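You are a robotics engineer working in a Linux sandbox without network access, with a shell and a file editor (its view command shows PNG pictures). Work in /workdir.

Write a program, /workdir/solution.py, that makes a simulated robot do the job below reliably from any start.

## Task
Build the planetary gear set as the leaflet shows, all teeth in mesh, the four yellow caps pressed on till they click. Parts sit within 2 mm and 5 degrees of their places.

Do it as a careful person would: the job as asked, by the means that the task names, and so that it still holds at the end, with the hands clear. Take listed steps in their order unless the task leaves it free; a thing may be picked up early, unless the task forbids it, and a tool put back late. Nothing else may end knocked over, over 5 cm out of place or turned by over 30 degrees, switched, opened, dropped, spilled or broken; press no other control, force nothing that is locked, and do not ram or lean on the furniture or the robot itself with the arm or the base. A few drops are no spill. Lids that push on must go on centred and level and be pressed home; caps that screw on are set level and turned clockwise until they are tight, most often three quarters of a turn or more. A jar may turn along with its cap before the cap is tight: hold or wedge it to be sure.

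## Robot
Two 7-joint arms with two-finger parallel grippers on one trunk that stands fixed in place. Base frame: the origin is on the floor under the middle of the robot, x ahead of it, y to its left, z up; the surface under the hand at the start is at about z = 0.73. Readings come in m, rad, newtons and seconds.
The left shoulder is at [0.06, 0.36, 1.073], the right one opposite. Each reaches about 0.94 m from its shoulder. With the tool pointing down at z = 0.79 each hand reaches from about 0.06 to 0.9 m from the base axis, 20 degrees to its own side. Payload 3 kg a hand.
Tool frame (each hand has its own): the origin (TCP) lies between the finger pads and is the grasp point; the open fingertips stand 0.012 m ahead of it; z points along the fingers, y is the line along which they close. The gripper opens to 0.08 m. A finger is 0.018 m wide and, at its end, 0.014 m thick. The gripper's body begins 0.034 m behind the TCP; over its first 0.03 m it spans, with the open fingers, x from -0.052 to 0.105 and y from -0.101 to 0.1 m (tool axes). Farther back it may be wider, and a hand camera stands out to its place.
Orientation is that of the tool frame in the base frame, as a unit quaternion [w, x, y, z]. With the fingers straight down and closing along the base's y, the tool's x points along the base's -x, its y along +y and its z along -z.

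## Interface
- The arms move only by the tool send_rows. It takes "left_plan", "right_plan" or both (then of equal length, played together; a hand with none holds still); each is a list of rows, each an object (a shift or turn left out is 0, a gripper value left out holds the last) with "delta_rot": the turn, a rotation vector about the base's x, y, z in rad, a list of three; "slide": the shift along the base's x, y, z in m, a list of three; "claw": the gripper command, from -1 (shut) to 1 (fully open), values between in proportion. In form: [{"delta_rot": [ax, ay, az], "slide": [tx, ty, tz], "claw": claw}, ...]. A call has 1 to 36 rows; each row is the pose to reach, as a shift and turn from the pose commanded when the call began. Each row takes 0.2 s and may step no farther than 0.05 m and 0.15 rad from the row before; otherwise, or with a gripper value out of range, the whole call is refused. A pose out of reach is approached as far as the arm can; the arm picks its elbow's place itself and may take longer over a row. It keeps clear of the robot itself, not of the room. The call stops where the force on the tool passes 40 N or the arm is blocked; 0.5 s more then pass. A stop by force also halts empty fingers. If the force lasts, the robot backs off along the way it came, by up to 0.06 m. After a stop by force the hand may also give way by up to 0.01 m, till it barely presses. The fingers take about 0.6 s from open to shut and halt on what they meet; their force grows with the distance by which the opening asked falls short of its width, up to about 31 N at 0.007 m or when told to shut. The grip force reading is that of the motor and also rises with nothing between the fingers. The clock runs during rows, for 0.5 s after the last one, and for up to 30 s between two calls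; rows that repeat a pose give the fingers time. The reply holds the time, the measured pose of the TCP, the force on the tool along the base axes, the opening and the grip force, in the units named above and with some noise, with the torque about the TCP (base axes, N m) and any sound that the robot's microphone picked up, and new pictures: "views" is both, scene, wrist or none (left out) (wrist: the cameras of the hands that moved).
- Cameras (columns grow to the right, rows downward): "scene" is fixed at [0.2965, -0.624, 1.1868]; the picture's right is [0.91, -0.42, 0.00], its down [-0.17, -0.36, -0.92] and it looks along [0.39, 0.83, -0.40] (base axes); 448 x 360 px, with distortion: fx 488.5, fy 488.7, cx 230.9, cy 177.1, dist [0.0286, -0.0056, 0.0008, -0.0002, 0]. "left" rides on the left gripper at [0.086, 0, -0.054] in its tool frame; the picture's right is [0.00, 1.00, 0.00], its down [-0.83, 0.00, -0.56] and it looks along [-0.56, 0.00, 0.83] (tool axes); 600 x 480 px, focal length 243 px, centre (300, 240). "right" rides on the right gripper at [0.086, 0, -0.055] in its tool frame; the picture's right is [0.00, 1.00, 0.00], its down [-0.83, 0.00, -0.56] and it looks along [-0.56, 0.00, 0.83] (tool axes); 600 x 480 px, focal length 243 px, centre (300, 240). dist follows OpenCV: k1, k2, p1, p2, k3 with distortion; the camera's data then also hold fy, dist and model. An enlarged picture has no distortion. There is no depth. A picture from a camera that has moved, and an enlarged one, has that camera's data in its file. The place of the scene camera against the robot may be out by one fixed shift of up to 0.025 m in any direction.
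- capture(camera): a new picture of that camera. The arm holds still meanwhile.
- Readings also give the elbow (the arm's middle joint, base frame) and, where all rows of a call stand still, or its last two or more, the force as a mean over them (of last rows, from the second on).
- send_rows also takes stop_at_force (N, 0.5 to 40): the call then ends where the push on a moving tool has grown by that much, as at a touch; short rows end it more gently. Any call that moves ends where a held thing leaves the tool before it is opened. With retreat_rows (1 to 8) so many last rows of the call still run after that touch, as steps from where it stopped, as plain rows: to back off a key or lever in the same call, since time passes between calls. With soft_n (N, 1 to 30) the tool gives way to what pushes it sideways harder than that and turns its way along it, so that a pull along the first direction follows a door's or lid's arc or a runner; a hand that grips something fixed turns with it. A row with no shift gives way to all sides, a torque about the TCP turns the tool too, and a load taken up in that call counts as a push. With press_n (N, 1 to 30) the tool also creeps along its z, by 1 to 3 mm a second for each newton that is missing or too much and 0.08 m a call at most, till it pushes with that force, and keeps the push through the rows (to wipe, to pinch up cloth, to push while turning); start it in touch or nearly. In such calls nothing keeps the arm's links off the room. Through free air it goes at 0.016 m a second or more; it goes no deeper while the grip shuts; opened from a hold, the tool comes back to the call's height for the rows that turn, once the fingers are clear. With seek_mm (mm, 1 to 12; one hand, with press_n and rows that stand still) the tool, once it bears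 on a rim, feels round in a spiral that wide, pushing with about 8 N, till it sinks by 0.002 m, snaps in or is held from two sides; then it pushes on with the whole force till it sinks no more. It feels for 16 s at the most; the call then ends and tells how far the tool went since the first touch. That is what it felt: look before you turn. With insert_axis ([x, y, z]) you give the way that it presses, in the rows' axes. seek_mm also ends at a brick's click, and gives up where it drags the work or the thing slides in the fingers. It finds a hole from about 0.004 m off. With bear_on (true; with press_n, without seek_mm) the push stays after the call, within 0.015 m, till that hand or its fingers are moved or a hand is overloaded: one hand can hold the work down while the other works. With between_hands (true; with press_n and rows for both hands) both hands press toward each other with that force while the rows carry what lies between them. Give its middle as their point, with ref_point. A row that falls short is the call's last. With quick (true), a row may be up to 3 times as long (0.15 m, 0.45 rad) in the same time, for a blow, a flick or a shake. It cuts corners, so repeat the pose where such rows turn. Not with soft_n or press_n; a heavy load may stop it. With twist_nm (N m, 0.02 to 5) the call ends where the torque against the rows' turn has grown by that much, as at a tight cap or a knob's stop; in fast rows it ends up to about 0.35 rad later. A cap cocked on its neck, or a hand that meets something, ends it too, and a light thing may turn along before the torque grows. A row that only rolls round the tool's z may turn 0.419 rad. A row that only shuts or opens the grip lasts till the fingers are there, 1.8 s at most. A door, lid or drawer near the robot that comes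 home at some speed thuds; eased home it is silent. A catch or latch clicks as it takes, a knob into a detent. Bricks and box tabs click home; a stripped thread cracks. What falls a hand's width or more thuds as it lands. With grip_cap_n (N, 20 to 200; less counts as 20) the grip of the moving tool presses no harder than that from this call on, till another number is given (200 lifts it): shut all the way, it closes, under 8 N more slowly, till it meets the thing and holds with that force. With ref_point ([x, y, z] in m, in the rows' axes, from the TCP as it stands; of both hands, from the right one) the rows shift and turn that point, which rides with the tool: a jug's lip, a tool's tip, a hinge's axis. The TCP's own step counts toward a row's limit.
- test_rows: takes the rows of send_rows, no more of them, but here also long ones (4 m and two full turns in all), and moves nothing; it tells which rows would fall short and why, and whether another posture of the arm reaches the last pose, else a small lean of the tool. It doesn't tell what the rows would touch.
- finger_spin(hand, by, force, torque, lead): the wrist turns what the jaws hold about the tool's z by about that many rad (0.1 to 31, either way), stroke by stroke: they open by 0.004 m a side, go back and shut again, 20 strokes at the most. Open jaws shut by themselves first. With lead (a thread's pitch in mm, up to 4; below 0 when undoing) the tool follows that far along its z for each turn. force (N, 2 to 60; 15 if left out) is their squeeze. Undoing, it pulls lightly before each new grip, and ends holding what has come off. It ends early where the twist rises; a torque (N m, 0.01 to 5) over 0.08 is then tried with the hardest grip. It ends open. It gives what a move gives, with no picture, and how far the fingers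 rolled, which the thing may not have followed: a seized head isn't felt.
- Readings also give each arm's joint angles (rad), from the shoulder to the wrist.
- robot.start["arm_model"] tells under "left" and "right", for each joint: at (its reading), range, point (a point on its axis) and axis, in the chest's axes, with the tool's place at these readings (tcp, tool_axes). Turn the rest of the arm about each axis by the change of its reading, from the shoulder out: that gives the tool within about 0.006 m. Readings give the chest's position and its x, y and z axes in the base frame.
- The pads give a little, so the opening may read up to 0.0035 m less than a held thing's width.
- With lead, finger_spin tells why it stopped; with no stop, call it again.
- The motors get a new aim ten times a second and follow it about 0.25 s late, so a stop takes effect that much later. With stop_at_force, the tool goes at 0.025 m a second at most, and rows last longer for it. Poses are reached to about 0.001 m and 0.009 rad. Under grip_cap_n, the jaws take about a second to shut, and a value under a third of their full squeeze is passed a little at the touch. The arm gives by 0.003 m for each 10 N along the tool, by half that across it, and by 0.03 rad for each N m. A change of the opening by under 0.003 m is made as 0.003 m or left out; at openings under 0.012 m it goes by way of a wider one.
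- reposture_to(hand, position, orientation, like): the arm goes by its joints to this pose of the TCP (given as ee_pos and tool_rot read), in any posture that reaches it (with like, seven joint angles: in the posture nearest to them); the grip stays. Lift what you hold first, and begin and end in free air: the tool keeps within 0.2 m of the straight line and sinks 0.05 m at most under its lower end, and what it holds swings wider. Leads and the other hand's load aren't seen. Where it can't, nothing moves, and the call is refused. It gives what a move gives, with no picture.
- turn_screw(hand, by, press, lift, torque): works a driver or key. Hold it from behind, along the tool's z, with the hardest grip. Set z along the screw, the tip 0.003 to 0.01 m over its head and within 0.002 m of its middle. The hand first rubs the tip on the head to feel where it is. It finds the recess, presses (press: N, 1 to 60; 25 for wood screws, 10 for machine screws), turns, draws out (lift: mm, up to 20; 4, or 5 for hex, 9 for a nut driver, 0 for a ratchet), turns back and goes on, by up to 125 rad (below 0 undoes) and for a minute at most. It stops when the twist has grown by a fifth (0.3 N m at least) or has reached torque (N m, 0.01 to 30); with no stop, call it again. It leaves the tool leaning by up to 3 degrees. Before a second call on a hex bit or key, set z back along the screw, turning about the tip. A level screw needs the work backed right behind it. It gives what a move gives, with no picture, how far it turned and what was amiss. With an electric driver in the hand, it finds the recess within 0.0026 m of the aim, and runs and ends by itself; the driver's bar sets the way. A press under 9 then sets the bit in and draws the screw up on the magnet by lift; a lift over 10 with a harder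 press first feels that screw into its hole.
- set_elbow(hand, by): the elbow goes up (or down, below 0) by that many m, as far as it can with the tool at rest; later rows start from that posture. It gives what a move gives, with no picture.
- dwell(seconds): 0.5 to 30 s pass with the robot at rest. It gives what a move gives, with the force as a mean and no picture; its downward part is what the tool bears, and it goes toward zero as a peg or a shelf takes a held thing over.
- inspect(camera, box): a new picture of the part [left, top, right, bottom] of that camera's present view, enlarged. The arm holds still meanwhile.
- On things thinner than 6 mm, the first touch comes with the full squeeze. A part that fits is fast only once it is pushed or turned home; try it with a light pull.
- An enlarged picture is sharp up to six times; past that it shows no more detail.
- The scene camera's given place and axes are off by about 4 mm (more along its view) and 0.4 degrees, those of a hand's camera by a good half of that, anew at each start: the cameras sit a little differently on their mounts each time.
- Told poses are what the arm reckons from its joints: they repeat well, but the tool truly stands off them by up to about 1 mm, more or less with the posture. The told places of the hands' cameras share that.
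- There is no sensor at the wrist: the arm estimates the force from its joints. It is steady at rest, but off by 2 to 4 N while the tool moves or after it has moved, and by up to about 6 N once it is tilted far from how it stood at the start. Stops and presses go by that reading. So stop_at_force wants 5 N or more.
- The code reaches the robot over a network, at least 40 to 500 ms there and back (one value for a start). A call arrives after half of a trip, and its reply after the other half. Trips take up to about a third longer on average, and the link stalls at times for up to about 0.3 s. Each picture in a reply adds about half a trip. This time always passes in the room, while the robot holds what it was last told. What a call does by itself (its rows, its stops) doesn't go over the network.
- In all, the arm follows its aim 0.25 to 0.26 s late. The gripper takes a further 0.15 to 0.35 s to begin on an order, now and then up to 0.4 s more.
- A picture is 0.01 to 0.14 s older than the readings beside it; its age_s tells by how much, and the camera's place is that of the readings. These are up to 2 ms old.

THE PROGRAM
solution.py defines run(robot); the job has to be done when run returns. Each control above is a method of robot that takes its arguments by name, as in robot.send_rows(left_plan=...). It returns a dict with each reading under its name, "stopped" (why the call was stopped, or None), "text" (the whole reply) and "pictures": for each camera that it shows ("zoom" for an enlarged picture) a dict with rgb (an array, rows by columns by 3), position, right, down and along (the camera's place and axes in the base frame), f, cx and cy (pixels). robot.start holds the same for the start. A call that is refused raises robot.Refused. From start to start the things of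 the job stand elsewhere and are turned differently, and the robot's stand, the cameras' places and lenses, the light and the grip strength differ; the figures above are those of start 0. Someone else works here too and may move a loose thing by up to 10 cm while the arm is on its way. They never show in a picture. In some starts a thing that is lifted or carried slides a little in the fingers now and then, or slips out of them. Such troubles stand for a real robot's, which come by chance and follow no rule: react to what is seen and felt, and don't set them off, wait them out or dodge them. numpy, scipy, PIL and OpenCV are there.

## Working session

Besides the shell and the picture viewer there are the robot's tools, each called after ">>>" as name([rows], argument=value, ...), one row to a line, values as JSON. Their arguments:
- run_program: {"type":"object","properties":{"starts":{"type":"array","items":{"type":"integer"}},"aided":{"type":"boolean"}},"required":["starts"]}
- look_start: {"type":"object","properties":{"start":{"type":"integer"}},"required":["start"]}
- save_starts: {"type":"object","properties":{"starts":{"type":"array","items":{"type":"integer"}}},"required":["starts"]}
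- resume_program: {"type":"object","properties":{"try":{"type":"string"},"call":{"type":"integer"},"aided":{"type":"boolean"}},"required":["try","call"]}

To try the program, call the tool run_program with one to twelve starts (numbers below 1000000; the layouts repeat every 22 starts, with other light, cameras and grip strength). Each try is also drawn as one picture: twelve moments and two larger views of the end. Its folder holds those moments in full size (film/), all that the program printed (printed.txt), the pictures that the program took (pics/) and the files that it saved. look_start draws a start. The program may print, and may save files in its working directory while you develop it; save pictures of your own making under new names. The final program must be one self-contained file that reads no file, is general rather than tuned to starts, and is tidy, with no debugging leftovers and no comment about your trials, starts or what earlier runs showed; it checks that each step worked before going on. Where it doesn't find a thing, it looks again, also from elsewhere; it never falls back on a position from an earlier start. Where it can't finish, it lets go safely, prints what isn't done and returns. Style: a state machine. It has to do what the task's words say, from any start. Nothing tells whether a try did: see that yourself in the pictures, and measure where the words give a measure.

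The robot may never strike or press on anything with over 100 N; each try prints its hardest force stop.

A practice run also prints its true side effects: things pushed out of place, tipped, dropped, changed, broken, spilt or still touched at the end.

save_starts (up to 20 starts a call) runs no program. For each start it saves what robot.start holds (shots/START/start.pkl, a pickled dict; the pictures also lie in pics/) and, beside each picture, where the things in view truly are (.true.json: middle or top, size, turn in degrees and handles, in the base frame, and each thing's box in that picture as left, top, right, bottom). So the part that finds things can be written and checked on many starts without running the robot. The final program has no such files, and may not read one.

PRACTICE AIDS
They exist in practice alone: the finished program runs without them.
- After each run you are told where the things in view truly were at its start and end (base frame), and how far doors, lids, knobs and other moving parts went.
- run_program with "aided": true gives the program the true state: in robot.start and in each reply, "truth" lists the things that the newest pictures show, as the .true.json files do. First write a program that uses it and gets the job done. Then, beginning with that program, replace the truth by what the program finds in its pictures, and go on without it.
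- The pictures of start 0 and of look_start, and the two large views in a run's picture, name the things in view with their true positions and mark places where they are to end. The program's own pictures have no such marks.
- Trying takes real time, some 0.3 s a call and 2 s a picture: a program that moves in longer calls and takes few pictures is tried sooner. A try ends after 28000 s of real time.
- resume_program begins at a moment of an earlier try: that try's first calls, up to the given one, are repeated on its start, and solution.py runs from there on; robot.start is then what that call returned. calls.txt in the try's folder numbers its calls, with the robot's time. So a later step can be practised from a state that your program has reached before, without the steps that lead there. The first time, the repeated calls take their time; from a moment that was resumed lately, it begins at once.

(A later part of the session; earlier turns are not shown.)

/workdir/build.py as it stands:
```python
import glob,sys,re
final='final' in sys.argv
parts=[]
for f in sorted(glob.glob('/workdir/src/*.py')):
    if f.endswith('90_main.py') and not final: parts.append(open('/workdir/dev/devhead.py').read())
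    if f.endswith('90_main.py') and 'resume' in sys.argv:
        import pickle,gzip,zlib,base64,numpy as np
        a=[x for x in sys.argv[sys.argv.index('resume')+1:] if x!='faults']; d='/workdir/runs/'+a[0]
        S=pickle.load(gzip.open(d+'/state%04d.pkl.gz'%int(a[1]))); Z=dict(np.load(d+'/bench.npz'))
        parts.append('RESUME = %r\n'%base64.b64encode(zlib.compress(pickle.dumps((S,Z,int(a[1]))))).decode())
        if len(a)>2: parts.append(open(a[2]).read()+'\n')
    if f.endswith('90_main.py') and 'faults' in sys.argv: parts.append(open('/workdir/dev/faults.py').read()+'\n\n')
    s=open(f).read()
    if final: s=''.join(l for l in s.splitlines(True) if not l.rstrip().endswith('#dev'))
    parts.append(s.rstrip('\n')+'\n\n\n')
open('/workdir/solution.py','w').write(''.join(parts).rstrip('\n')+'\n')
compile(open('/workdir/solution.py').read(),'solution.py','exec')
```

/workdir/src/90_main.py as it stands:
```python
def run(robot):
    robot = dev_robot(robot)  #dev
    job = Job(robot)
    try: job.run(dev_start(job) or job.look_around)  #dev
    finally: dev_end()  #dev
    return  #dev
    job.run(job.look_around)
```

```bash
cd /workdir && python3 build.py final && python3 dev/lint.py; wc -l solution.py; grep -n -E "log\(|log_|#dev|open\(|DEV" solution.py | head; cp solution.py backup/final_045.py; md5sum solution.py
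```

```text
dev 677 COLOURS = {   # log(red / green) and log(blue / green), less those of the table 
unused arg opening passing
2116 solution.py
523:    steps = np.geomspace(pixels, final, 2 + int(2.5 * np.log(pixels / final)))
677:COLOURS = {   # log(red / green) and log(blue / green), less those of the table top, and their spreads
709:    light = np.log(cv2.GaussianBlur(rgb.astype(np.float32), (0, 0), 0.8) + 6)
731:        view.labels = 1 + np.argmin((apart ** 2).sum(axis=-1) + 2 * np.log(model[:, 2:].prod(axis=1)), axis=-1)
1326:    cost = (posture_cost(arm.side, p, R) + ((pitch + angle) / rad(40)) ** 2 + 3 * np.log(factor) + pitch ** 2
a4728d1c41b54843a34d0e7553827238  solution.py
```

>>> run_program(starts=[113,114,115,116,117,118,119,120,121,122,123,124])

```text
start 113: the program ran to its end; ended at 824 s after 522 calls; force stops 0; side effects: none; picture: runs/045_start113/film.png
truly, at the start (base frame, m): planet carrier middle [0.578, 0.127, 0.77], turned -15.0 degrees; thrust ring middle [0.586, 0.292, 0.749], turned -92.0 degrees; sun gear middle [0.591, 0.453, 0.754], turned 29.0 degrees; ring gear middle [0.699, 0.487, 0.754], turned 9.0 degrees; carrier plate middle [0.737, 0.258, 0.746], turned 80.0 degrees; pilot bearing middle [0.524, 0.394, 0.739], turned -57.0 degrees; flanged bush middle [0.662, -0.088, 0.748], turned -19.0 degrees; planet gear middle [0.652, -0.152, 0.746], turned 81.0 degrees; flanged bush middle [0.756, -0.244, 0.748], turned -92.0 degrees; planet gear middle [0.787, -0.156, 0.743], turned -171.0 degrees; flanged bush middle [0.529, -0.225, 0.743], turned 51.0 degrees; planet gear middle [0.579, -0.163, 0.746], turned -79.0 degrees; flanged bush middle [0.722, -0.028, 0.748], turned 28.0 degrees; planet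 gear middle [0.76, 0.03, 0.741], turned -113.0 degrees; retaining cap middle [0.619, 0.014, 0.745], turned 98.0 degrees; retaining cap middle [0.592, -0.054, 0.745], turned -58.0 degrees
truly, at the end (base frame, m): planet carrier middle [0.578, 0.127, 0.77], turned -15.0 degrees; thrust ring middle [0.578, 0.127, 0.764], turned -144.0 degrees; sun gear middle [0.578, 0.127, 0.781], turned -36.0 degrees; ring gear middle [0.577, 0.127, 0.777], turned -66.0 degrees; carrier plate middle [0.578, 0.127, 0.788], turned -15.0 degrees; pilot bearing middle [0.578, 0.127, 0.802], turned -110.0 degrees; flanged bush middle [0.586, 0.156, 0.771], turned -71.0 degrees; planet gear middle [0.606, 0.119, 0.773], turned 44.0 degrees; planet gear middle [0.549, 0.135, 0.773], turned 178.0 degrees; planet gear middle [0.586, 0.156, 0.773], turned -16.0 degrees; flanged bush middle [0.57, 0.099, 0.771], turned 52.0 degrees; planet gear middle [0.57, 0.099, 0.773], turned 108.0 degrees; retaining cap middle [0.586, 0.156, 0.792], turned 28.0 degrees; retaining cap middle [0.57, 0.098, 0.792], turned -125.0 degrees; retaining cap middle [0.549, 0.135, 0.792], turned 171.0 degrees; retaining cap middle [0.607, 0.119, 0.792], turned -104.0 degrees
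The thrust ring is in place.
The sun gear is in place.
The bush is in place.
The bush is in place.
The bush is in place.
The bush is in place.
The planet gear is in place.
The planet gear is in place.
The planet gear is in place.
The planet gear is in place.
The ring gear is in place.
The carrier plate is in place.
The cap is in place.
The cap is in place.
The cap is in place.
The cap is in place.
The pilot bearing is in place.
The gear set is built.

start 114: the program ran to its end; ended at 876 s after 593 calls; force stops 0; side effects: none; picture: runs/045_start114/film.png
truly, at the start (base frame, m): planet carrier middle [0.725, 0.079, 0.77], turned -11.0 degrees; thrust ring middle [0.64, 0.24, 0.749], turned -90.0 degrees; sun gear middle [0.84, 0.262, 0.751], turned 104.0 degrees; ring gear middle [0.605, 0.411, 0.754], turned -34.0 degrees; carrier plate middle [0.74, 0.473, 0.746], turned -7.0 degrees; pilot bearing middle [0.834, 0.341, 0.743], turned 176.0 degrees; flanged bush middle [0.575, -0.262, 0.739], turned 78.0 degrees; planet gear middle [0.636, -0.313, 0.743], turned 99.0 degrees; flanged bush middle [0.605, -0.025, 0.743], turned -11.0 degrees; planet gear middle [0.618, -0.14, 0.746], turned -122.0 degrees; flanged bush middle [0.604, -0.09, 0.748], turned -148.0 degrees; planet gear middle [0.843, -0.206, 0.745], turned -34.0 degrees; flanged bush middle [0.694, -0.063, 0.748], turned -18.0 degrees; planet gear middle [0.644, -0.239, 0.746], turned 70.0 degrees; retaining cap middle [0.872, -0.157, 0.738], turned -150.0 degrees; retaining cap middle [0.833, -0.3, 0.745], turned -163.0 degrees
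truly, at the end (base frame, m): planet carrier middle [0.725, 0.079, 0.77], turned -11.0 degrees; thrust ring middle [0.725, 0.079, 0.764], turned -142.0 degrees; sun gear middle [0.725, 0.079, 0.781], turned -13.0 degrees; ring gear middle [0.725, 0.08, 0.777], turned -92.0 degrees; carrier plate middle [0.725, 0.079, 0.788], turned -102.0 degrees; pilot bearing middle [0.725, 0.079, 0.802], turned 58.0 degrees; planet gear middle [0.719, 0.05, 0.773], turned 68.0 degrees; flanged bush middle [0.696, 0.085, 0.771], turned 71.0 degrees; planet gear middle [0.731, 0.108, 0.773], turned -163.0 degrees; flanged bush middle [0.731, 0.109, 0.771], turned -179.0 degrees; planet gear middle [0.696, 0.085, 0.773], turned -49.0 degrees; flanged bush middle [0.755, 0.073, 0.771], turned -10.0 degrees; planet gear middle [0.755, 0.073, 0.773], turned 56.0 degrees; retaining cap middle [0.696, 0.085, 0.792], turned -6.0 degrees; retaining cap middle [0.754, 0.073, 0.792], turned -169.0 degrees; retaining cap middle [0.731, 0.108, 0.792], turned 151.0 degrees
The thrust ring is in place.
The sun gear is in place.
The bush is in place.
The bush is in place.
The bush is in place.
The bush is in place.
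The planet gear is in place.
The planet gear is in place.
The planet gear is in place.
The planet gear is in place.
The ring gear is in place.
The carrier plate is in place.
The cap is in place.
The cap is in place.
The cap is in place.
The cap is in place.
The pilot bearing is in place.
The gear set is built.

start 115: the program ran to its end; ended at 734 s after 531 calls; force stops 0; side effects: none; picture: runs/045_start115/film.png
truly, at the start (base frame, m): planet carrier middle [0.62, -0.015, 0.77], turned -90.0 degrees; thrust ring middle [0.592, 0.139, 0.749], turned -90.0 degrees; sun gear middle [0.544, 0.329, 0.754], turned 75.0 degrees; ring gear middle [0.701, 0.35, 0.754], turned -74.0 degrees; carrier plate middle [0.758, 0.093, 0.744], turned -8.0 degrees; pilot bearing middle [0.529, 0.131, 0.74], turned -99.0 degrees; flanged bush middle [0.791, -0.361, 0.743], turned -86.0 degrees; planet gear middle [0.677, -0.136, 0.746], turned -104.0 degrees; flanged bush middle [0.77, -0.268, 0.748], turned 19.0 degrees; planet gear middle [0.534, -0.323, 0.744], turned 150.0 degrees; flanged bush middle [0.609, -0.111, 0.738], turned 21.0 degrees; planet gear middle [0.652, -0.351, 0.746], turned 2.0 degrees; flanged bush middle [0.692, -0.295, 0.748], turned 167.0 degrees; planet gear middle [0.664, -0.403, 0.746], turned 136.0 degrees; retaining cap middle [0.777, -0.196, 0.745], turned 25.0 degrees; retaining cap middle [0.583, -0.334, 0.745], turned -150.0 degrees
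truly, at the end (base frame, m): planet carrier middle [0.62, -0.015, 0.77], turned -90.0 degrees; thrust ring middle [0.62, -0.015, 0.764], turned -112.0 degrees; sun gear middle [0.62, -0.015, 0.781], turned 30.0 degrees; ring gear middle [0.621, -0.015, 0.777], turned -117.0 degrees; carrier plate middle [0.62, -0.015, 0.788], turned -90.0 degrees; pilot bearing middle [0.62, -0.015, 0.802], turned -143.0 degrees; flanged bush middle [0.62, 0.015, 0.771], turned -26.0 degrees; planet gear middle [0.65, -0.015, 0.773], turned -97.0 degrees; flanged bush middle [0.62, -0.045, 0.771], turned 86.0 degrees; planet gear middle [0.59, -0.015, 0.773], turned 160.0 degrees; flanged bush middle [0.59, -0.015, 0.771], turned -168.0 degrees; planet gear middle [0.62, -0.044, 0.773], turned 97.0 degrees; flanged bush middle [0.65, -0.015, 0.771], turned 173.0 degrees; planet gear middle [0.62, 0.015, 0.773], turned -137.0 degrees; retaining cap middle [0.62, -0.045, 0.792], turned 97.0 degrees; retaining cap middle [0.62, 0.015, 0.792], turned -64.0 degrees
The thrust ring is in place.
The sun gear is in place.
The bush is in place.
The bush is in place.
The bush is in place.
The bush is in place.
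The planet gear is in place.
The planet gear is in place.
The planet gear is in place.
The planet gear is in place.
The ring gear is in place.
The carrier plate is in place.
The cap is in place.
The cap is in place.
The cap is in place.
The cap is in place.
The pilot bearing is in place.
The gear set is built.

start 116: the program ran to its end; ended at 874 s after 560 calls; force stops 0; side effects: none; picture: runs/045_start116/film.png
truly, at the start (base frame, m): planet carrier middle [0.72, 0.135, 0.77], turned -90.0 degrees; thrust ring middle [0.69, 0.29, 0.749], turned -90.0 degrees; sun gear middle [0.895, 0.462, 0.75], turned -37.0 degrees; ring gear middle [0.792, 0.333, 0.754], turned -12.0 degrees; carrier plate middle [0.646, 0.36, 0.746], turned 177.0 degrees; pilot bearing middle [0.695, 0.54, 0.739], turned -48.0 degrees; flanged bush middle [0.771, -0.078, 0.748], turned 180.0 degrees; planet gear middle [0.646, -0.268, 0.742], turned 85.0 degrees; flanged bush middle [0.746, -0.023, 0.748], turned 129.0 degrees; planet gear middle [0.826, 0.027, 0.742], turned -93.0 degrees; flanged bush middle [0.703, -0.254, 0.748], turned -178.0 degrees; planet gear middle [0.886, -0.094, 0.744], turned -164.0 degrees; flanged bush middle [0.832, -0.266, 0.743], turned -94.0 degrees; planet gear middle [0.627, -0.195, 0.742], turned -157.0 degrees; retaining cap middle [0.662, -0.129, 0.745], turned -23.0 degrees; retaining cap middle [0.695, -0.077, 0.745], turned -34.0 degrees
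truly, at the end (base frame, m): planet carrier middle [0.72, 0.135, 0.77], turned -90.0 degrees; thrust ring middle [0.72, 0.135, 0.764], turned -123.0 degrees; sun gear middle [0.72, 0.135, 0.781], turned 1.0 degrees; ring gear middle [0.72, 0.135, 0.777], turned -50.0 degrees; carrier plate middle [0.72, 0.135, 0.788], turned 89.0 degrees; pilot bearing middle [0.72, 0.135, 0.802], turned 179.0 degrees; flanged bush middle [0.75, 0.135, 0.771], turned -153.0 degrees; planet gear middle [0.72, 0.165, 0.773], turned 0.0 degrees; flanged bush middle [0.72, 0.165, 0.771], turned 91.0 degrees; planet gear middle [0.72, 0.105, 0.773], turned -156.0 degrees; flanged bush middle [0.72, 0.105, 0.771], turned -125.0 degrees; planet gear middle [0.69, 0.135, 0.773], turned 12.0 degrees; flanged bush middle [0.69, 0.135, 0.771], turned -1.0 degrees; planet gear middle [0.75, 0.135, 0.773], turned -168.0 degrees; retaining cap middle [0.75, 0.135, 0.792], turned -162.0 degrees; retaining cap middle [0.72, 0.105, 0.792], turned -91.0 degrees
The thrust ring is in place.
The sun gear is in place.
The bush is in place.
The bush is in place.
The bush is in place.
The bush is in place.
The planet gear is in place.
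The planet gear is in place.
The planet gear is in place.
The planet gear is in place.
The ring gear is in place.
The carrier plate is in place.
The cap is in place.
The cap is in place.
The cap is in place.
The cap is in place.
The pilot bearing is in place.
The gear set is built.

start 117: the program ran to its end; ended at 909 s after 559 calls; force stops 0; side effects: none; picture: runs/045_start117/film.png
truly, at the start (base frame, m): planet carrier middle [0.681, 0.068, 0.77], turned 12.0 degrees; thrust ring middle [0.591, 0.238, 0.749], turned -91.0 degrees; sun gear middle [0.527, 0.234, 0.75], turned -8.0 degrees; ring gear middle [0.743, 0.407, 0.754], turned -20.0 degrees; carrier plate middle [0.719, 0.243, 0.746], turned 142.0 degrees; pilot bearing middle [0.639, 0.444, 0.744], turned -77.0 degrees; flanged bush middle [0.779, -0.102, 0.748], turned 117.0 degrees; planet gear middle [0.786, -0.215, 0.744], turned 137.0 degrees; flanged bush middle [0.581, -0.101, 0.748], turned 14.0 degrees; planet gear middle [0.546, -0.026, 0.743], turned -144.0 degrees; flanged bush middle [0.627, -0.076, 0.748], turned 61.0 degrees; planet gear middle [0.633, -0.138, 0.746], turned -118.0 degrees; flanged bush middle [0.698, -0.318, 0.739], turned -94.0 degrees; planet gear middle [0.614, -0.254, 0.746], turned -144.0 degrees; retaining cap middle [0.716, -0.008, 0.736], turned 148.0 degrees; retaining cap middle [0.53, -0.313, 0.737], turned 159.0 degrees
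truly, at the end (base frame, m): planet carrier middle [0.681, 0.068, 0.77], turned 12.0 degrees; thrust ring middle [0.681, 0.068, 0.764], turned -121.0 degrees; sun gear middle [0.681, 0.068, 0.781], turned -30.0 degrees; ring gear middle [0.681, 0.069, 0.777], turned -54.0 degrees; carrier plate middle [0.681, 0.068, 0.788], turned 102.0 degrees; pilot bearing middle [0.681, 0.068, 0.802], turned -147.0 degrees; flanged bush middle [0.675, 0.097, 0.771], turned -174.0 degrees; planet gear middle [0.652, 0.062, 0.773], turned 124.0 degrees; flanged bush middle [0.687, 0.039, 0.771], turned 76.0 degrees; planet gear middle [0.675, 0.097, 0.773], turned -119.0 degrees; flanged bush middle [0.711, 0.074, 0.771], turned 94.0 degrees; planet gear middle [0.688, 0.039, 0.773], turned -42.0 degrees; planet gear middle [0.711, 0.074, 0.773], turned -131.0 degrees; retaining cap middle [0.652, 0.062, 0.792], turned -108.0 degrees; retaining cap middle [0.675, 0.097, 0.792], turned 82.0 degrees; retaining cap middle [0.687, 0.039, 0.792], turned -129.0 degrees
The thrust ring is in place.
The sun gear is in place.
The bush is in place.
The bush is in place.
The bush is in place.
The bush is in place.
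The planet gear is in place.
The planet gear is in place.
The planet gear is in place.
The planet gear is in place.
The ring gear is in place.
The carrier plate is in place.
The cap is in place.
The cap is in place.
The cap is in place.
The cap is in place.
Trouble: the pilot bearing has left the fingers
The pilot bearing is in place.
The gear set is built.

start 118: the program ran to its end; ended at 726 s after 515 calls; force stops 0; side effects: none; picture: runs/045_start118/film.png
truly, at the start (base frame, m): planet carrier middle [0.656, 0.083, 0.77], turned 123.0 degrees; thrust ring middle [0.632, 0.261, 0.749], turned -97.0 degrees; sun gear middle [0.646, 0.416, 0.754], turned 134.0 degrees; ring gear middle [0.834, 0.424, 0.754], turned -92.0 degrees; carrier plate middle [0.783, 0.261, 0.746], turned -102.0 degrees; pilot bearing middle [0.698, 0.319, 0.744], turned -147.0 degrees; flanged bush middle [0.578, -0.31, 0.739], turned 153.0 degrees; planet gear middle [0.822, -0.119, 0.746], turned -47.0 degrees; flanged bush middle [0.627, -0.167, 0.748], turned -24.0 degrees; planet gear middle [0.775, -0.197, 0.746], turned 1.0 degrees; flanged bush middle [0.813, -0.33, 0.738], turned 167.0 degrees; planet gear middle [0.658, -0.052, 0.746], turned 163.0 degrees; flanged bush middle [0.663, -0.294, 0.748], turned -136.0 degrees; planet gear middle [0.814, -0.023, 0.742], turned 71.0 degrees; retaining cap middle [0.634, -0.219, 0.745], turned -47.0 degrees; retaining cap middle [0.723, -0.089, 0.745], turned -171.0 degrees
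truly, at the end (base frame, m): planet carrier middle [0.656, 0.083, 0.77], turned 123.0 degrees; thrust ring middle [0.656, 0.083, 0.764], turned -115.0 degrees; sun gear middle [0.656, 0.083, 0.781], turned 127.0 degrees; ring gear middle [0.656, 0.083, 0.777], turned -108.0 degrees; carrier plate middle [0.656, 0.083, 0.788], turned -147.0 degrees; pilot bearing middle [0.656, 0.083, 0.802], turned -157.0 degrees; planet gear middle [0.64, 0.109, 0.773], turned 52.0 degrees; flanged bush middle [0.64, 0.109, 0.771], turned 47.0 degrees; planet gear middle [0.672, 0.058, 0.773], turned 105.0 degrees; flanged bush middle [0.631, 0.067, 0.771], turned 89.0 degrees; planet gear middle [0.681, 0.099, 0.773], turned -139.0 degrees; planet gear middle [0.631, 0.067, 0.773], turned 67.0 degrees; retaining cap middle [0.631, 0.067, 0.792], turned -30.0 degrees; retaining cap middle [0.681, 0.099, 0.792], turned -162.0 degrees; retaining cap middle [0.64, 0.109, 0.792], turned -161.0 degrees; retaining cap middle [0.672, 0.058, 0.792], turned -8.0 degrees
The thrust ring is in place.
The sun gear is in place.
The bush is in place.
Trouble: stopped in row 4 (right hand): the held thing left the tool; the commanded pose is now the measured one
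The bush is in place.
The bush is in place.
The bush is in place.
The planet gear is in place.
The planet gear is in place.
The planet gear is in place.
The planet gear is in place.
The ring gear is in place.
The carrier plate is in place.
The cap is in place.
The cap is in place.
The cap is in place.
The cap is in place.
The pilot bearing is in place.
The gear set is built.

start 119: the program ran to its end; ended at 667 s after 489 calls; force stops 0; side effects: none; picture: runs/045_start119/film.png
truly, at the start (base frame, m): planet carrier middle [0.687, 0.044, 0.77], turned -63.0 degrees; thrust ring middle [0.64, 0.19, 0.749], turned -90.0 degrees; sun gear middle [0.702, 0.322, 0.754], turned 106.0 degrees; ring gear middle [0.844, 0.348, 0.752], turned 13.0 degrees; carrier plate middle [0.758, 0.208, 0.746], turned 101.0 degrees; pilot bearing middle [0.617, 0.269, 0.744], turned -12.0 degrees; flanged bush middle [0.764, -0.238, 0.748], turned -82.0 degrees; planet gear middle [0.805, -0.125, 0.746], turned -174.0 degrees; flanged bush middle [0.789, -0.17, 0.748], turned -83.0 degrees; planet gear middle [0.825, -0.269, 0.746], turned 119.0 degrees; flanged bush middle [0.671, -0.223, 0.748], turned 171.0 degrees; planet gear middle [0.611, -0.078, 0.743], turned -105.0 degrees; flanged bush middle [0.576, -0.237, 0.739], turned -170.0 degrees; planet gear middle [0.597, -0.18, 0.746], turned 141.0 degrees; retaining cap middle [0.617, -0.326, 0.745], turned 44.0 degrees; retaining cap middle [0.751, -0.149, 0.745], turned -84.0 degrees
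truly, at the end (base frame, m): planet carrier middle [0.687, 0.044, 0.77], turned -63.0 degrees; thrust ring middle [0.687, 0.044, 0.764], turned -94.0 degrees; sun gear middle [0.687, 0.044, 0.781], turned 94.0 degrees; ring gear middle [0.686, 0.045, 0.777], turned -6.0 degrees; carrier plate middle [0.687, 0.044, 0.788], turned 116.0 degrees; pilot bearing middle [0.687, 0.044, 0.802], turned -26.0 degrees; flanged bush middle [0.714, 0.058, 0.771], turned -41.0 degrees; planet gear middle [0.713, 0.058, 0.773], turned -165.0 degrees; flanged bush middle [0.7, 0.018, 0.771], turned 4.0 degrees; planet gear middle [0.7, 0.017, 0.773], turned -154.0 degrees; flanged bush middle [0.66, 0.031, 0.771], turned -177.0 degrees; planet gear middle [0.66, 0.031, 0.773], turned -166.0 degrees; flanged bush middle [0.674, 0.071, 0.771], turned 155.0 degrees; planet gear middle [0.673, 0.071, 0.773], turned 79.0 degrees; retaining cap middle [0.66, 0.031, 0.792], turned 67.0 degrees; retaining cap middle [0.673, 0.071, 0.792], turned 10.0 degrees
The thrust ring is in place.
The sun gear is in place.
Trouble: stopped in row 6 (right hand): the held thing left the tool; the commanded pose is now the measured one
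The bush is in place.
The bush is in place.
The bush is in place.
The bush is in place.
The planet gear is in place.
The planet gear is in place.
The planet gear is in place.
The planet gear is in place.
The ring gear is in place.
The carrier plate is in place.
The cap is in place.
The cap is in place.
The cap is in place.
The cap is in place.
The pilot bearing is in place.
The gear set is built.

start 120: the program ran to its end; ended at 958 s after 538 calls; force stops 0; side effects: none; picture: runs/045_start120/film.png
truly, at the start (base frame, m): planet carrier middle [0.668, 0.038, 0.77], turned 86.0 degrees; thrust ring middle [0.581, 0.202, 0.749], turned -88.0 degrees; sun gear middle [0.648, 0.246, 0.754], turned 18.0 degrees; ring gear middle [0.756, 0.36, 0.754], turned 14.0 degrees; carrier plate middle [0.536, 0.375, 0.746], turned -57.0 degrees; pilot bearing middle [0.527, 0.212, 0.742], turned -61.0 degrees; flanged bush middle [0.768, -0.249, 0.748], turned -88.0 degrees; planet gear middle [0.604, -0.15, 0.746], turned -130.0 degrees; flanged bush middle [0.757, -0.381, 0.738], turned -7.0 degrees; planet gear middle [0.589, -0.251, 0.746], turned -161.0 degrees; flanged bush middle [0.664, -0.274, 0.748], turned -114.0 degrees; planet gear middle [0.544, -0.134, 0.746], turned 33.0 degrees; flanged bush middle [0.527, -0.373, 0.738], turned -162.0 degrees; planet gear middle [0.656, -0.166, 0.746], turned 100.0 degrees; retaining cap middle [0.716, -0.184, 0.745], turned -75.0 degrees; retaining cap middle [0.739, -0.086, 0.745], turned 176.0 degrees
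truly, at the end (base frame, m): planet carrier middle [0.668, 0.038, 0.77], turned 86.0 degrees; thrust ring middle [0.668, 0.038, 0.764], turned -128.0 degrees; sun gear middle [0.668, 0.038, 0.781], turned -21.0 degrees; ring gear middle [0.668, 0.038, 0.777], turned -31.0 degrees; carrier plate middle [0.668, 0.038, 0.788], turned -94.0 degrees; pilot bearing middle [0.668, 0.038, 0.802], turned -98.0 degrees; flanged bush middle [0.698, 0.036, 0.771], turned -84.0 degrees; planet gear middle [0.67, 0.067, 0.773], turned -60.0 degrees; flanged bush middle [0.666, 0.008, 0.771], turned 89.0 degrees; planet gear middle [0.638, 0.04, 0.773], turned 157.0 degrees; flanged bush middle [0.67, 0.068, 0.771], turned -35.0 degrees; planet gear middle [0.666, 0.008, 0.773], turned 92.0 degrees; planet gear middle [0.698, 0.036, 0.773], turned 106.0 degrees; retaining cap middle [0.698, 0.036, 0.792], turned -94.0 degrees; retaining cap middle [0.67, 0.068, 0.792], turned -97.0 degrees; retaining cap middle [0.638, 0.04, 0.792], turned -117.0 degrees
The thrust ring is in place.
The sun gear is in place.
The bush is in place.
The bush is in place.
The bush is in place.
The bush is in place.
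Trouble: stopped in row 7 (right hand): the held thing left the tool; the commanded pose is now the measured one
The planet gear is in place.
The planet gear is in place.
The planet gear is in place.
The planet gear is in place.
The ring gear is in place.
The carrier plate is in place.
The cap is in place.
The cap is in place.
The cap is in place.
The cap is in place.
The pilot bearing is in place.
The gear set is built.

start 121: the program ran to its end; ended at 848 s after 610 calls; force stops 0; side effects: none; picture: runs/045_start121/film.png
truly, at the start (base frame, m): planet carrier middle [0.62, 0.085, 0.77], turned -90.0 degrees; thrust ring middle [0.587, 0.271, 0.749], turned -90.0 degrees; sun gear middle [0.66, 0.223, 0.751], turned 170.0 degrees; ring gear middle [0.787, 0.441, 0.753], turned 108.0 degrees; carrier plate middle [0.702, 0.305, 0.746], turned -90.0 degrees; pilot bearing middle [0.543, 0.388, 0.744], turned -122.0 degrees; flanged bush middle [0.791, -0.082, 0.743], turned 109.0 degrees; planet gear middle [0.744, -0.211, 0.746], turned -171.0 degrees; flanged bush middle [0.555, -0.316, 0.739], turned -110.0 degrees; planet gear middle [0.68, -0.316, 0.742], turned -151.0 degrees; flanged bush middle [0.778, -0.316, 0.743], turned 162.0 degrees; planet gear middle [0.533, -0.214, 0.743], turned 1.0 degrees; flanged bush middle [0.744, -0.167, 0.748], turned 98.0 degrees; planet gear middle [0.543, -0.034, 0.744], turned -122.0 degrees; retaining cap middle [0.736, 0.0, 0.736], turned 131.0 degrees; retaining cap middle [0.65, -0.186, 0.745], turned 102.0 degrees
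truly, at the end (base frame, m): planet carrier middle [0.62, 0.085, 0.77], turned -90.0 degrees; thrust ring middle [0.62, 0.085, 0.764], turned -123.0 degrees; sun gear middle [0.62, 0.086, 0.781], turned 159.0 degrees; ring gear middle [0.62, 0.085, 0.777], turned 64.0 degrees; carrier plate middle [0.62, 0.085, 0.788], turned -90.0 degrees; pilot bearing middle [0.62, 0.085, 0.802], turned -164.0 degrees; flanged bush middle [0.62, 0.115, 0.771], turned 97.0 degrees; planet gear middle [0.65, 0.085, 0.773], turned -171.0 degrees; planet gear middle [0.62, 0.055, 0.773], turned -158.0 degrees; flanged bush middle [0.59, 0.085, 0.771], turned -91.0 degrees; planet gear middle [0.62, 0.115, 0.773], turned 99.0 degrees; flanged bush middle [0.65, 0.085, 0.771], turned 90.0 degrees; planet gear middle [0.59, 0.086, 0.773], turned 139.0 degrees; retaining cap middle [0.59, 0.085, 0.792], turned 122.0 degrees; retaining cap middle [0.65, 0.085, 0.792], turned 87.0 degrees; retaining cap middle [0.62, 0.055, 0.792], turned 145.0 degrees
The thrust ring is in place.
The sun gear is in place.
The bush is in place.
The bush is in place.
Trouble: stopped in row 5 (left hand): the held thing left the tool; the commanded pose is now the measured one
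The bush is in place.
The bush is in place.
The planet gear is in place.
The planet gear is in place.
The planet gear is in place.
The planet gear is in place.
The ring gear is in place.
The carrier plate is in place.
The cap is in place.
The cap is in place.
The cap is in place.
The cap is in place.
The pilot bearing is in place.
The gear set is built.

start 122: the program ran to its end; ended at 699 s after 457 calls; force stops 0; side effects: none; picture: runs/045_start122/film.png
truly, at the start (base frame, m): planet carrier middle [0.62, 0.085, 0.77], turned -90.0 degrees; thrust ring middle [0.588, 0.242, 0.749], turned -87.0 degrees; sun gear middle [0.659, 0.197, 0.751], turned 42.0 degrees; ring gear middle [0.542, 0.363, 0.754], turned 61.0 degrees; carrier plate middle [0.681, 0.385, 0.746], turned -62.0 degrees; pilot bearing middle [0.542, 0.199, 0.741], turned 106.0 degrees; flanged bush middle [0.846, -0.194, 0.739], turned -113.0 degrees; planet gear middle [0.723, -0.205, 0.746], turned -24.0 degrees; flanged bush middle [0.652, -0.062, 0.748], turned 87.0 degrees; planet gear middle [0.779, -0.11, 0.746], turned 5.0 degrees; flanged bush middle [0.562, -0.094, 0.748], turned -160.0 degrees; planet gear middle [0.605, -0.274, 0.746], turned -159.0 degrees; flanged bush middle [0.739, -0.28, 0.748], turned 52.0 degrees; planet gear middle [0.791, -0.192, 0.742], turned -58.0 degrees; retaining cap middle [0.66, -0.175, 0.745], turned 153.0 degrees; retaining cap middle [0.638, -0.23, 0.745], turned -5.0 degrees
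truly, at the end (base frame, m): planet carrier middle [0.62, 0.085, 0.77], turned -90.0 degrees; thrust ring middle [0.62, 0.085, 0.764], turned -115.0 degrees; sun gear middle [0.62, 0.085, 0.781], turned 86.0 degrees; ring gear middle [0.62, 0.085, 0.777], turned 17.0 degrees; carrier plate middle [0.62, 0.085, 0.788], turned -90.0 degrees; pilot bearing middle [0.62, 0.085, 0.802], turned 158.0 degrees; flanged bush middle [0.59, 0.085, 0.771], turned -102.0 degrees; planet gear middle [0.65, 0.085, 0.773], turned -10.0 degrees; flanged bush middle [0.65, 0.085, 0.771], turned 112.0 degrees; planet gear middle [0.62, 0.115, 0.773], turned 80.0 degrees; flanged bush middle [0.62, 0.115, 0.771], turned 166.0 degrees; planet gear middle [0.62, 0.056, 0.773], turned -98.0 degrees; flanged bush middle [0.62, 0.055, 0.771], turned 126.0 degrees; planet gear middle [0.59, 0.085, 0.773], turned -61.0 degrees; retaining cap middle [0.62, 0.055, 0.792], turned -138.0 degrees; retaining cap middle [0.59, 0.085, 0.792], turned -13.0 degrees
The thrust ring is in place.
The sun gear is in place.
The bush is in place.
The bush is in place.
The bush is in place.
The bush is in place.
The planet gear is in place.
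The planet gear is in place.
The planet gear is in place.
The planet gear is in place.
The ring gear is in place.
The carrier plate is in place.
The cap is in place.
The cap is in place.
The cap is in place.
The cap is in place.
The pilot bearing is in place.
The gear set is built.

start 123: the program ran to its end; ended at 684 s after 491 calls; force stops 0; side effects: none; picture: runs/045_start123/film.png
truly, at the start (base frame, m): planet carrier middle [0.744, -0.027, 0.77], turned -110.0 degrees; thrust ring middle [0.642, 0.146, 0.749], turned -88.0 degrees; sun gear middle [0.597, 0.204, 0.754], turned -147.0 degrees; ring gear middle [0.58, 0.295, 0.753], turned -180.0 degrees; carrier plate middle [0.789, 0.171, 0.746], turned -1.0 degrees; pilot bearing middle [0.685, 0.108, 0.742], turned 179.0 degrees; flanged bush middle [0.575, -0.165, 0.743], turned -162.0 degrees; planet gear middle [0.819, -0.415, 0.743], turned -53.0 degrees; flanged bush middle [0.81, -0.219, 0.748], turned 19.0 degrees; planet gear middle [0.732, -0.174, 0.746], turned 15.0 degrees; flanged bush middle [0.596, -0.254, 0.748], turned 138.0 degrees; planet gear middle [0.587, -0.374, 0.746], turned -175.0 degrees; flanged bush middle [0.678, -0.294, 0.748], turned 148.0 degrees; planet gear middle [0.727, -0.398, 0.746], turned -12.0 degrees; retaining cap middle [0.77, -0.443, 0.736], turned -58.0 degrees; retaining cap middle [0.795, -0.277, 0.745], turned 86.0 degrees
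truly, at the end (base frame, m): planet carrier middle [0.744, -0.027, 0.77], turned -110.0 degrees; thrust ring middle [0.744, -0.027, 0.764], turned -116.0 degrees; sun gear middle [0.744, -0.027, 0.781], turned -108.0 degrees; ring gear middle [0.745, -0.027, 0.777], turned 111.0 degrees; carrier plate middle [0.744, -0.027, 0.788], turned -20.0 degrees; pilot bearing middle [0.744, -0.027, 0.802], turned -150.0 degrees; flanged bush middle [0.716, -0.017, 0.771], turned 179.0 degrees; planet gear middle [0.716, -0.017, 0.773], turned -35.0 degrees; flanged bush middle [0.754, 0.001, 0.771], turned 69.0 degrees; planet gear middle [0.734, -0.055, 0.773], turned 58.0 degrees; planet gear middle [0.755, 0.001, 0.773], turned -99.0 degrees; flanged bush middle [0.772, -0.037, 0.771], turned 135.0 degrees; planet gear middle [0.773, -0.037, 0.773], turned -7.0 degrees; retaining cap middle [0.716, -0.017, 0.792], turned -13.0 degrees; retaining cap middle [0.754, 0.001, 0.792], turned 146.0 degrees; retaining cap middle [0.772, -0.037, 0.792], turned -74.0 degrees
The thrust ring is in place.
The sun gear is in place.
The bush is in place.
The bush is in place.
The bush is in place.
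The bush is in place.
The planet gear is in place.
The planet gear is in place.
The planet gear is in place.
The planet gear is in place.
The ring gear is in place.
The carrier plate is in place.
The cap is in place.
The cap is in place.
The cap is in place.
The cap is in place.
The pilot bearing is in place.
The gear set is built.

start 124: the program ran to its end; ended at 774 s after 474 calls; force stops 0; side effects: none; picture: runs/045_start124/film.png
truly, at the start (base frame, m): planet carrier middle [0.589, 0.033, 0.77], turned 88.0 degrees; thrust ring middle [0.59, 0.19, 0.749], turned -90.0 degrees; sun gear middle [0.581, 0.441, 0.75], turned 149.0 degrees; ring gear middle [0.703, 0.279, 0.754], turned -87.0 degrees; carrier plate middle [0.756, 0.156, 0.746], turned 114.0 degrees; pilot bearing middle [0.537, 0.206, 0.743], turned -138.0 degrees; flanged bush middle [0.595, -0.199, 0.748], turned -59.0 degrees; planet gear middle [0.533, -0.29, 0.743], turned -139.0 degrees; flanged bush middle [0.63, -0.365, 0.739], turned 7.0 degrees; planet gear middle [0.538, -0.087, 0.743], turned -69.0 degrees; flanged bush middle [0.659, -0.193, 0.748], turned -117.0 degrees; planet gear middle [0.785, -0.296, 0.744], turned 171.0 degrees; flanged bush middle [0.725, -0.268, 0.748], turned -172.0 degrees; planet gear middle [0.66, -0.319, 0.746], turned -90.0 degrees; retaining cap middle [0.753, -0.369, 0.736], turned -35.0 degrees; retaining cap middle [0.621, -0.282, 0.745], turned 94.0 degrees
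truly, at the end (base frame, m): planet carrier middle [0.589, 0.033, 0.77], turned 88.0 degrees; thrust ring middle [0.589, 0.033, 0.764], turned -119.0 degrees; sun gear middle [0.589, 0.033, 0.781], turned 17.0 degrees; ring gear middle [0.589, 0.034, 0.777], turned -123.0 degrees; carrier plate middle [0.589, 0.033, 0.788], turned 88.0 degrees; pilot bearing middle [0.589, 0.033, 0.802], turned -178.0 degrees; flanged bush middle [0.588, 0.003, 0.771], turned -5.0 degrees; planet gear middle [0.588, 0.004, 0.773], turned -73.0 degrees; planet gear middle [0.59, 0.063, 0.773], turned 51.0 degrees; flanged bush middle [0.59, 0.063, 0.771], turned -59.0 degrees; planet gear middle [0.559, 0.034, 0.773], turned 167.0 degrees; flanged bush middle [0.619, 0.032, 0.771], turned -164.0 degrees; planet gear middle [0.619, 0.033, 0.773], turned -86.0 degrees; retaining cap middle [0.559, 0.034, 0.792], turned 59.0 degrees; retaining cap middle [0.59, 0.063, 0.792], turned 175.0 degrees; retaining cap middle [0.619, 0.032, 0.792], turned 143.0 degrees
The thrust ring is in place.
The sun gear is in place.
The bush is in place.
The bush is in place.
The bush is in place.
The bush is in place.
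The planet gear is in place.
The planet gear is in place.
The planet gear is in place.
The planet gear is in place.
The ring gear is in place.
The carrier plate is in place.
The cap is in place.
The cap is in place.
The cap is in place.
The cap is in place.
The pilot bearing is in place.
The gear set is built.
```

View /workdir/runs/045_start117/film.png

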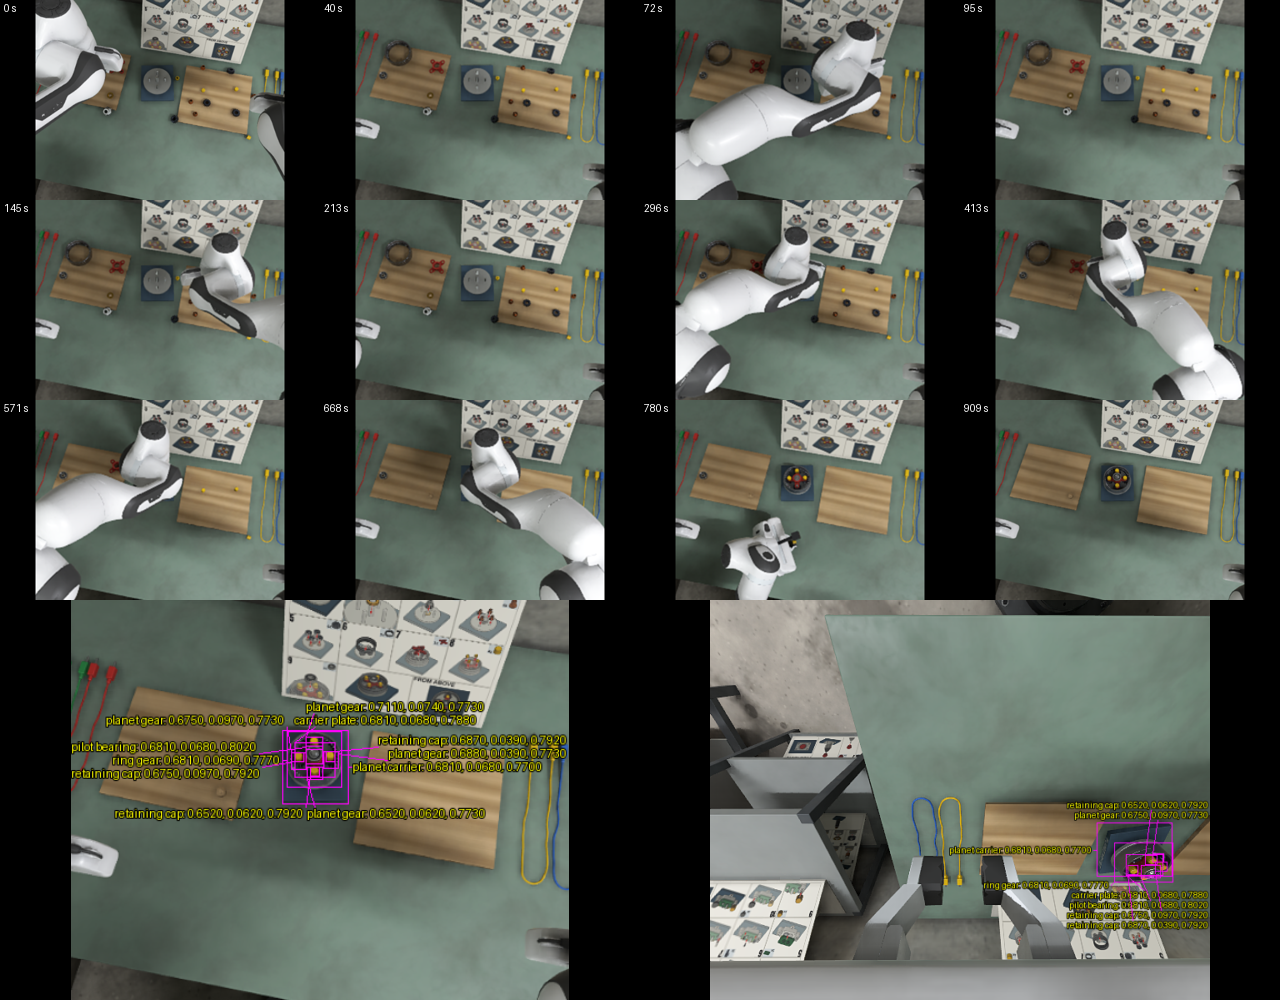

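```bash
cd /workdir; ls runs/045_start117 runs/045_start117/film; ls runs/045_start117/pics | tail -4; tail -5 runs/045_start117/calls.txt | cut -c1-300
```

```text
runs/045_start117:
calls.txt
film
film.png
pics
printed.txt
solution.py

runs/045_start117/film:
00_0s.png
01_40s.png
02_72s.png
03_95s.png
04_145s.png
05_213s.png
06_296s.png
07_413s.png
08_571s.png
09_668s.png
10_780s.png
11_909s.png
608_zoom.json
608_zoom.png
612_zoom.json
612_zoom.png
555 899.7 s send_rows
556 901.0 s send_rows
557 903.0 s send_rows
558 903.2 s inspect
559 908.5 s send_rows
```

```bash
cd /workdir && cat > dev/endmontage.py <<'EOF'
import sys,glob,cv2,numpy as np
pre,out=sys.argv[1],sys.argv[2]
tiles=[]
for d in sorted(glob.glob('/workdir/runs/%s_start*'%pre)):
    f=sorted(glob.glob(d+'/pics/*_zoom.png'),key=lambda s:int(s.split('/')[-1].split('_')[0]))[-1]
    im=cv2.resize(cv2.imread(f),(400,320),interpolation=cv2.INTER_AREA)
    cv2.putText(im,d.split('start')[-1],(5,22),0,0.8,(255,255,255),2); tiles.append(im)
while len(tiles)%4: tiles.append(np.zeros_like(tiles[0]))
cv2.imwrite(out,np.vstack([np.hstack(tiles[i:i+4]) for i in range(0,len(tiles),4)]))
EOF
python3 dev/endmontage.py 045 /workdir/dev/end045.png
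```

```text
(no output)
```

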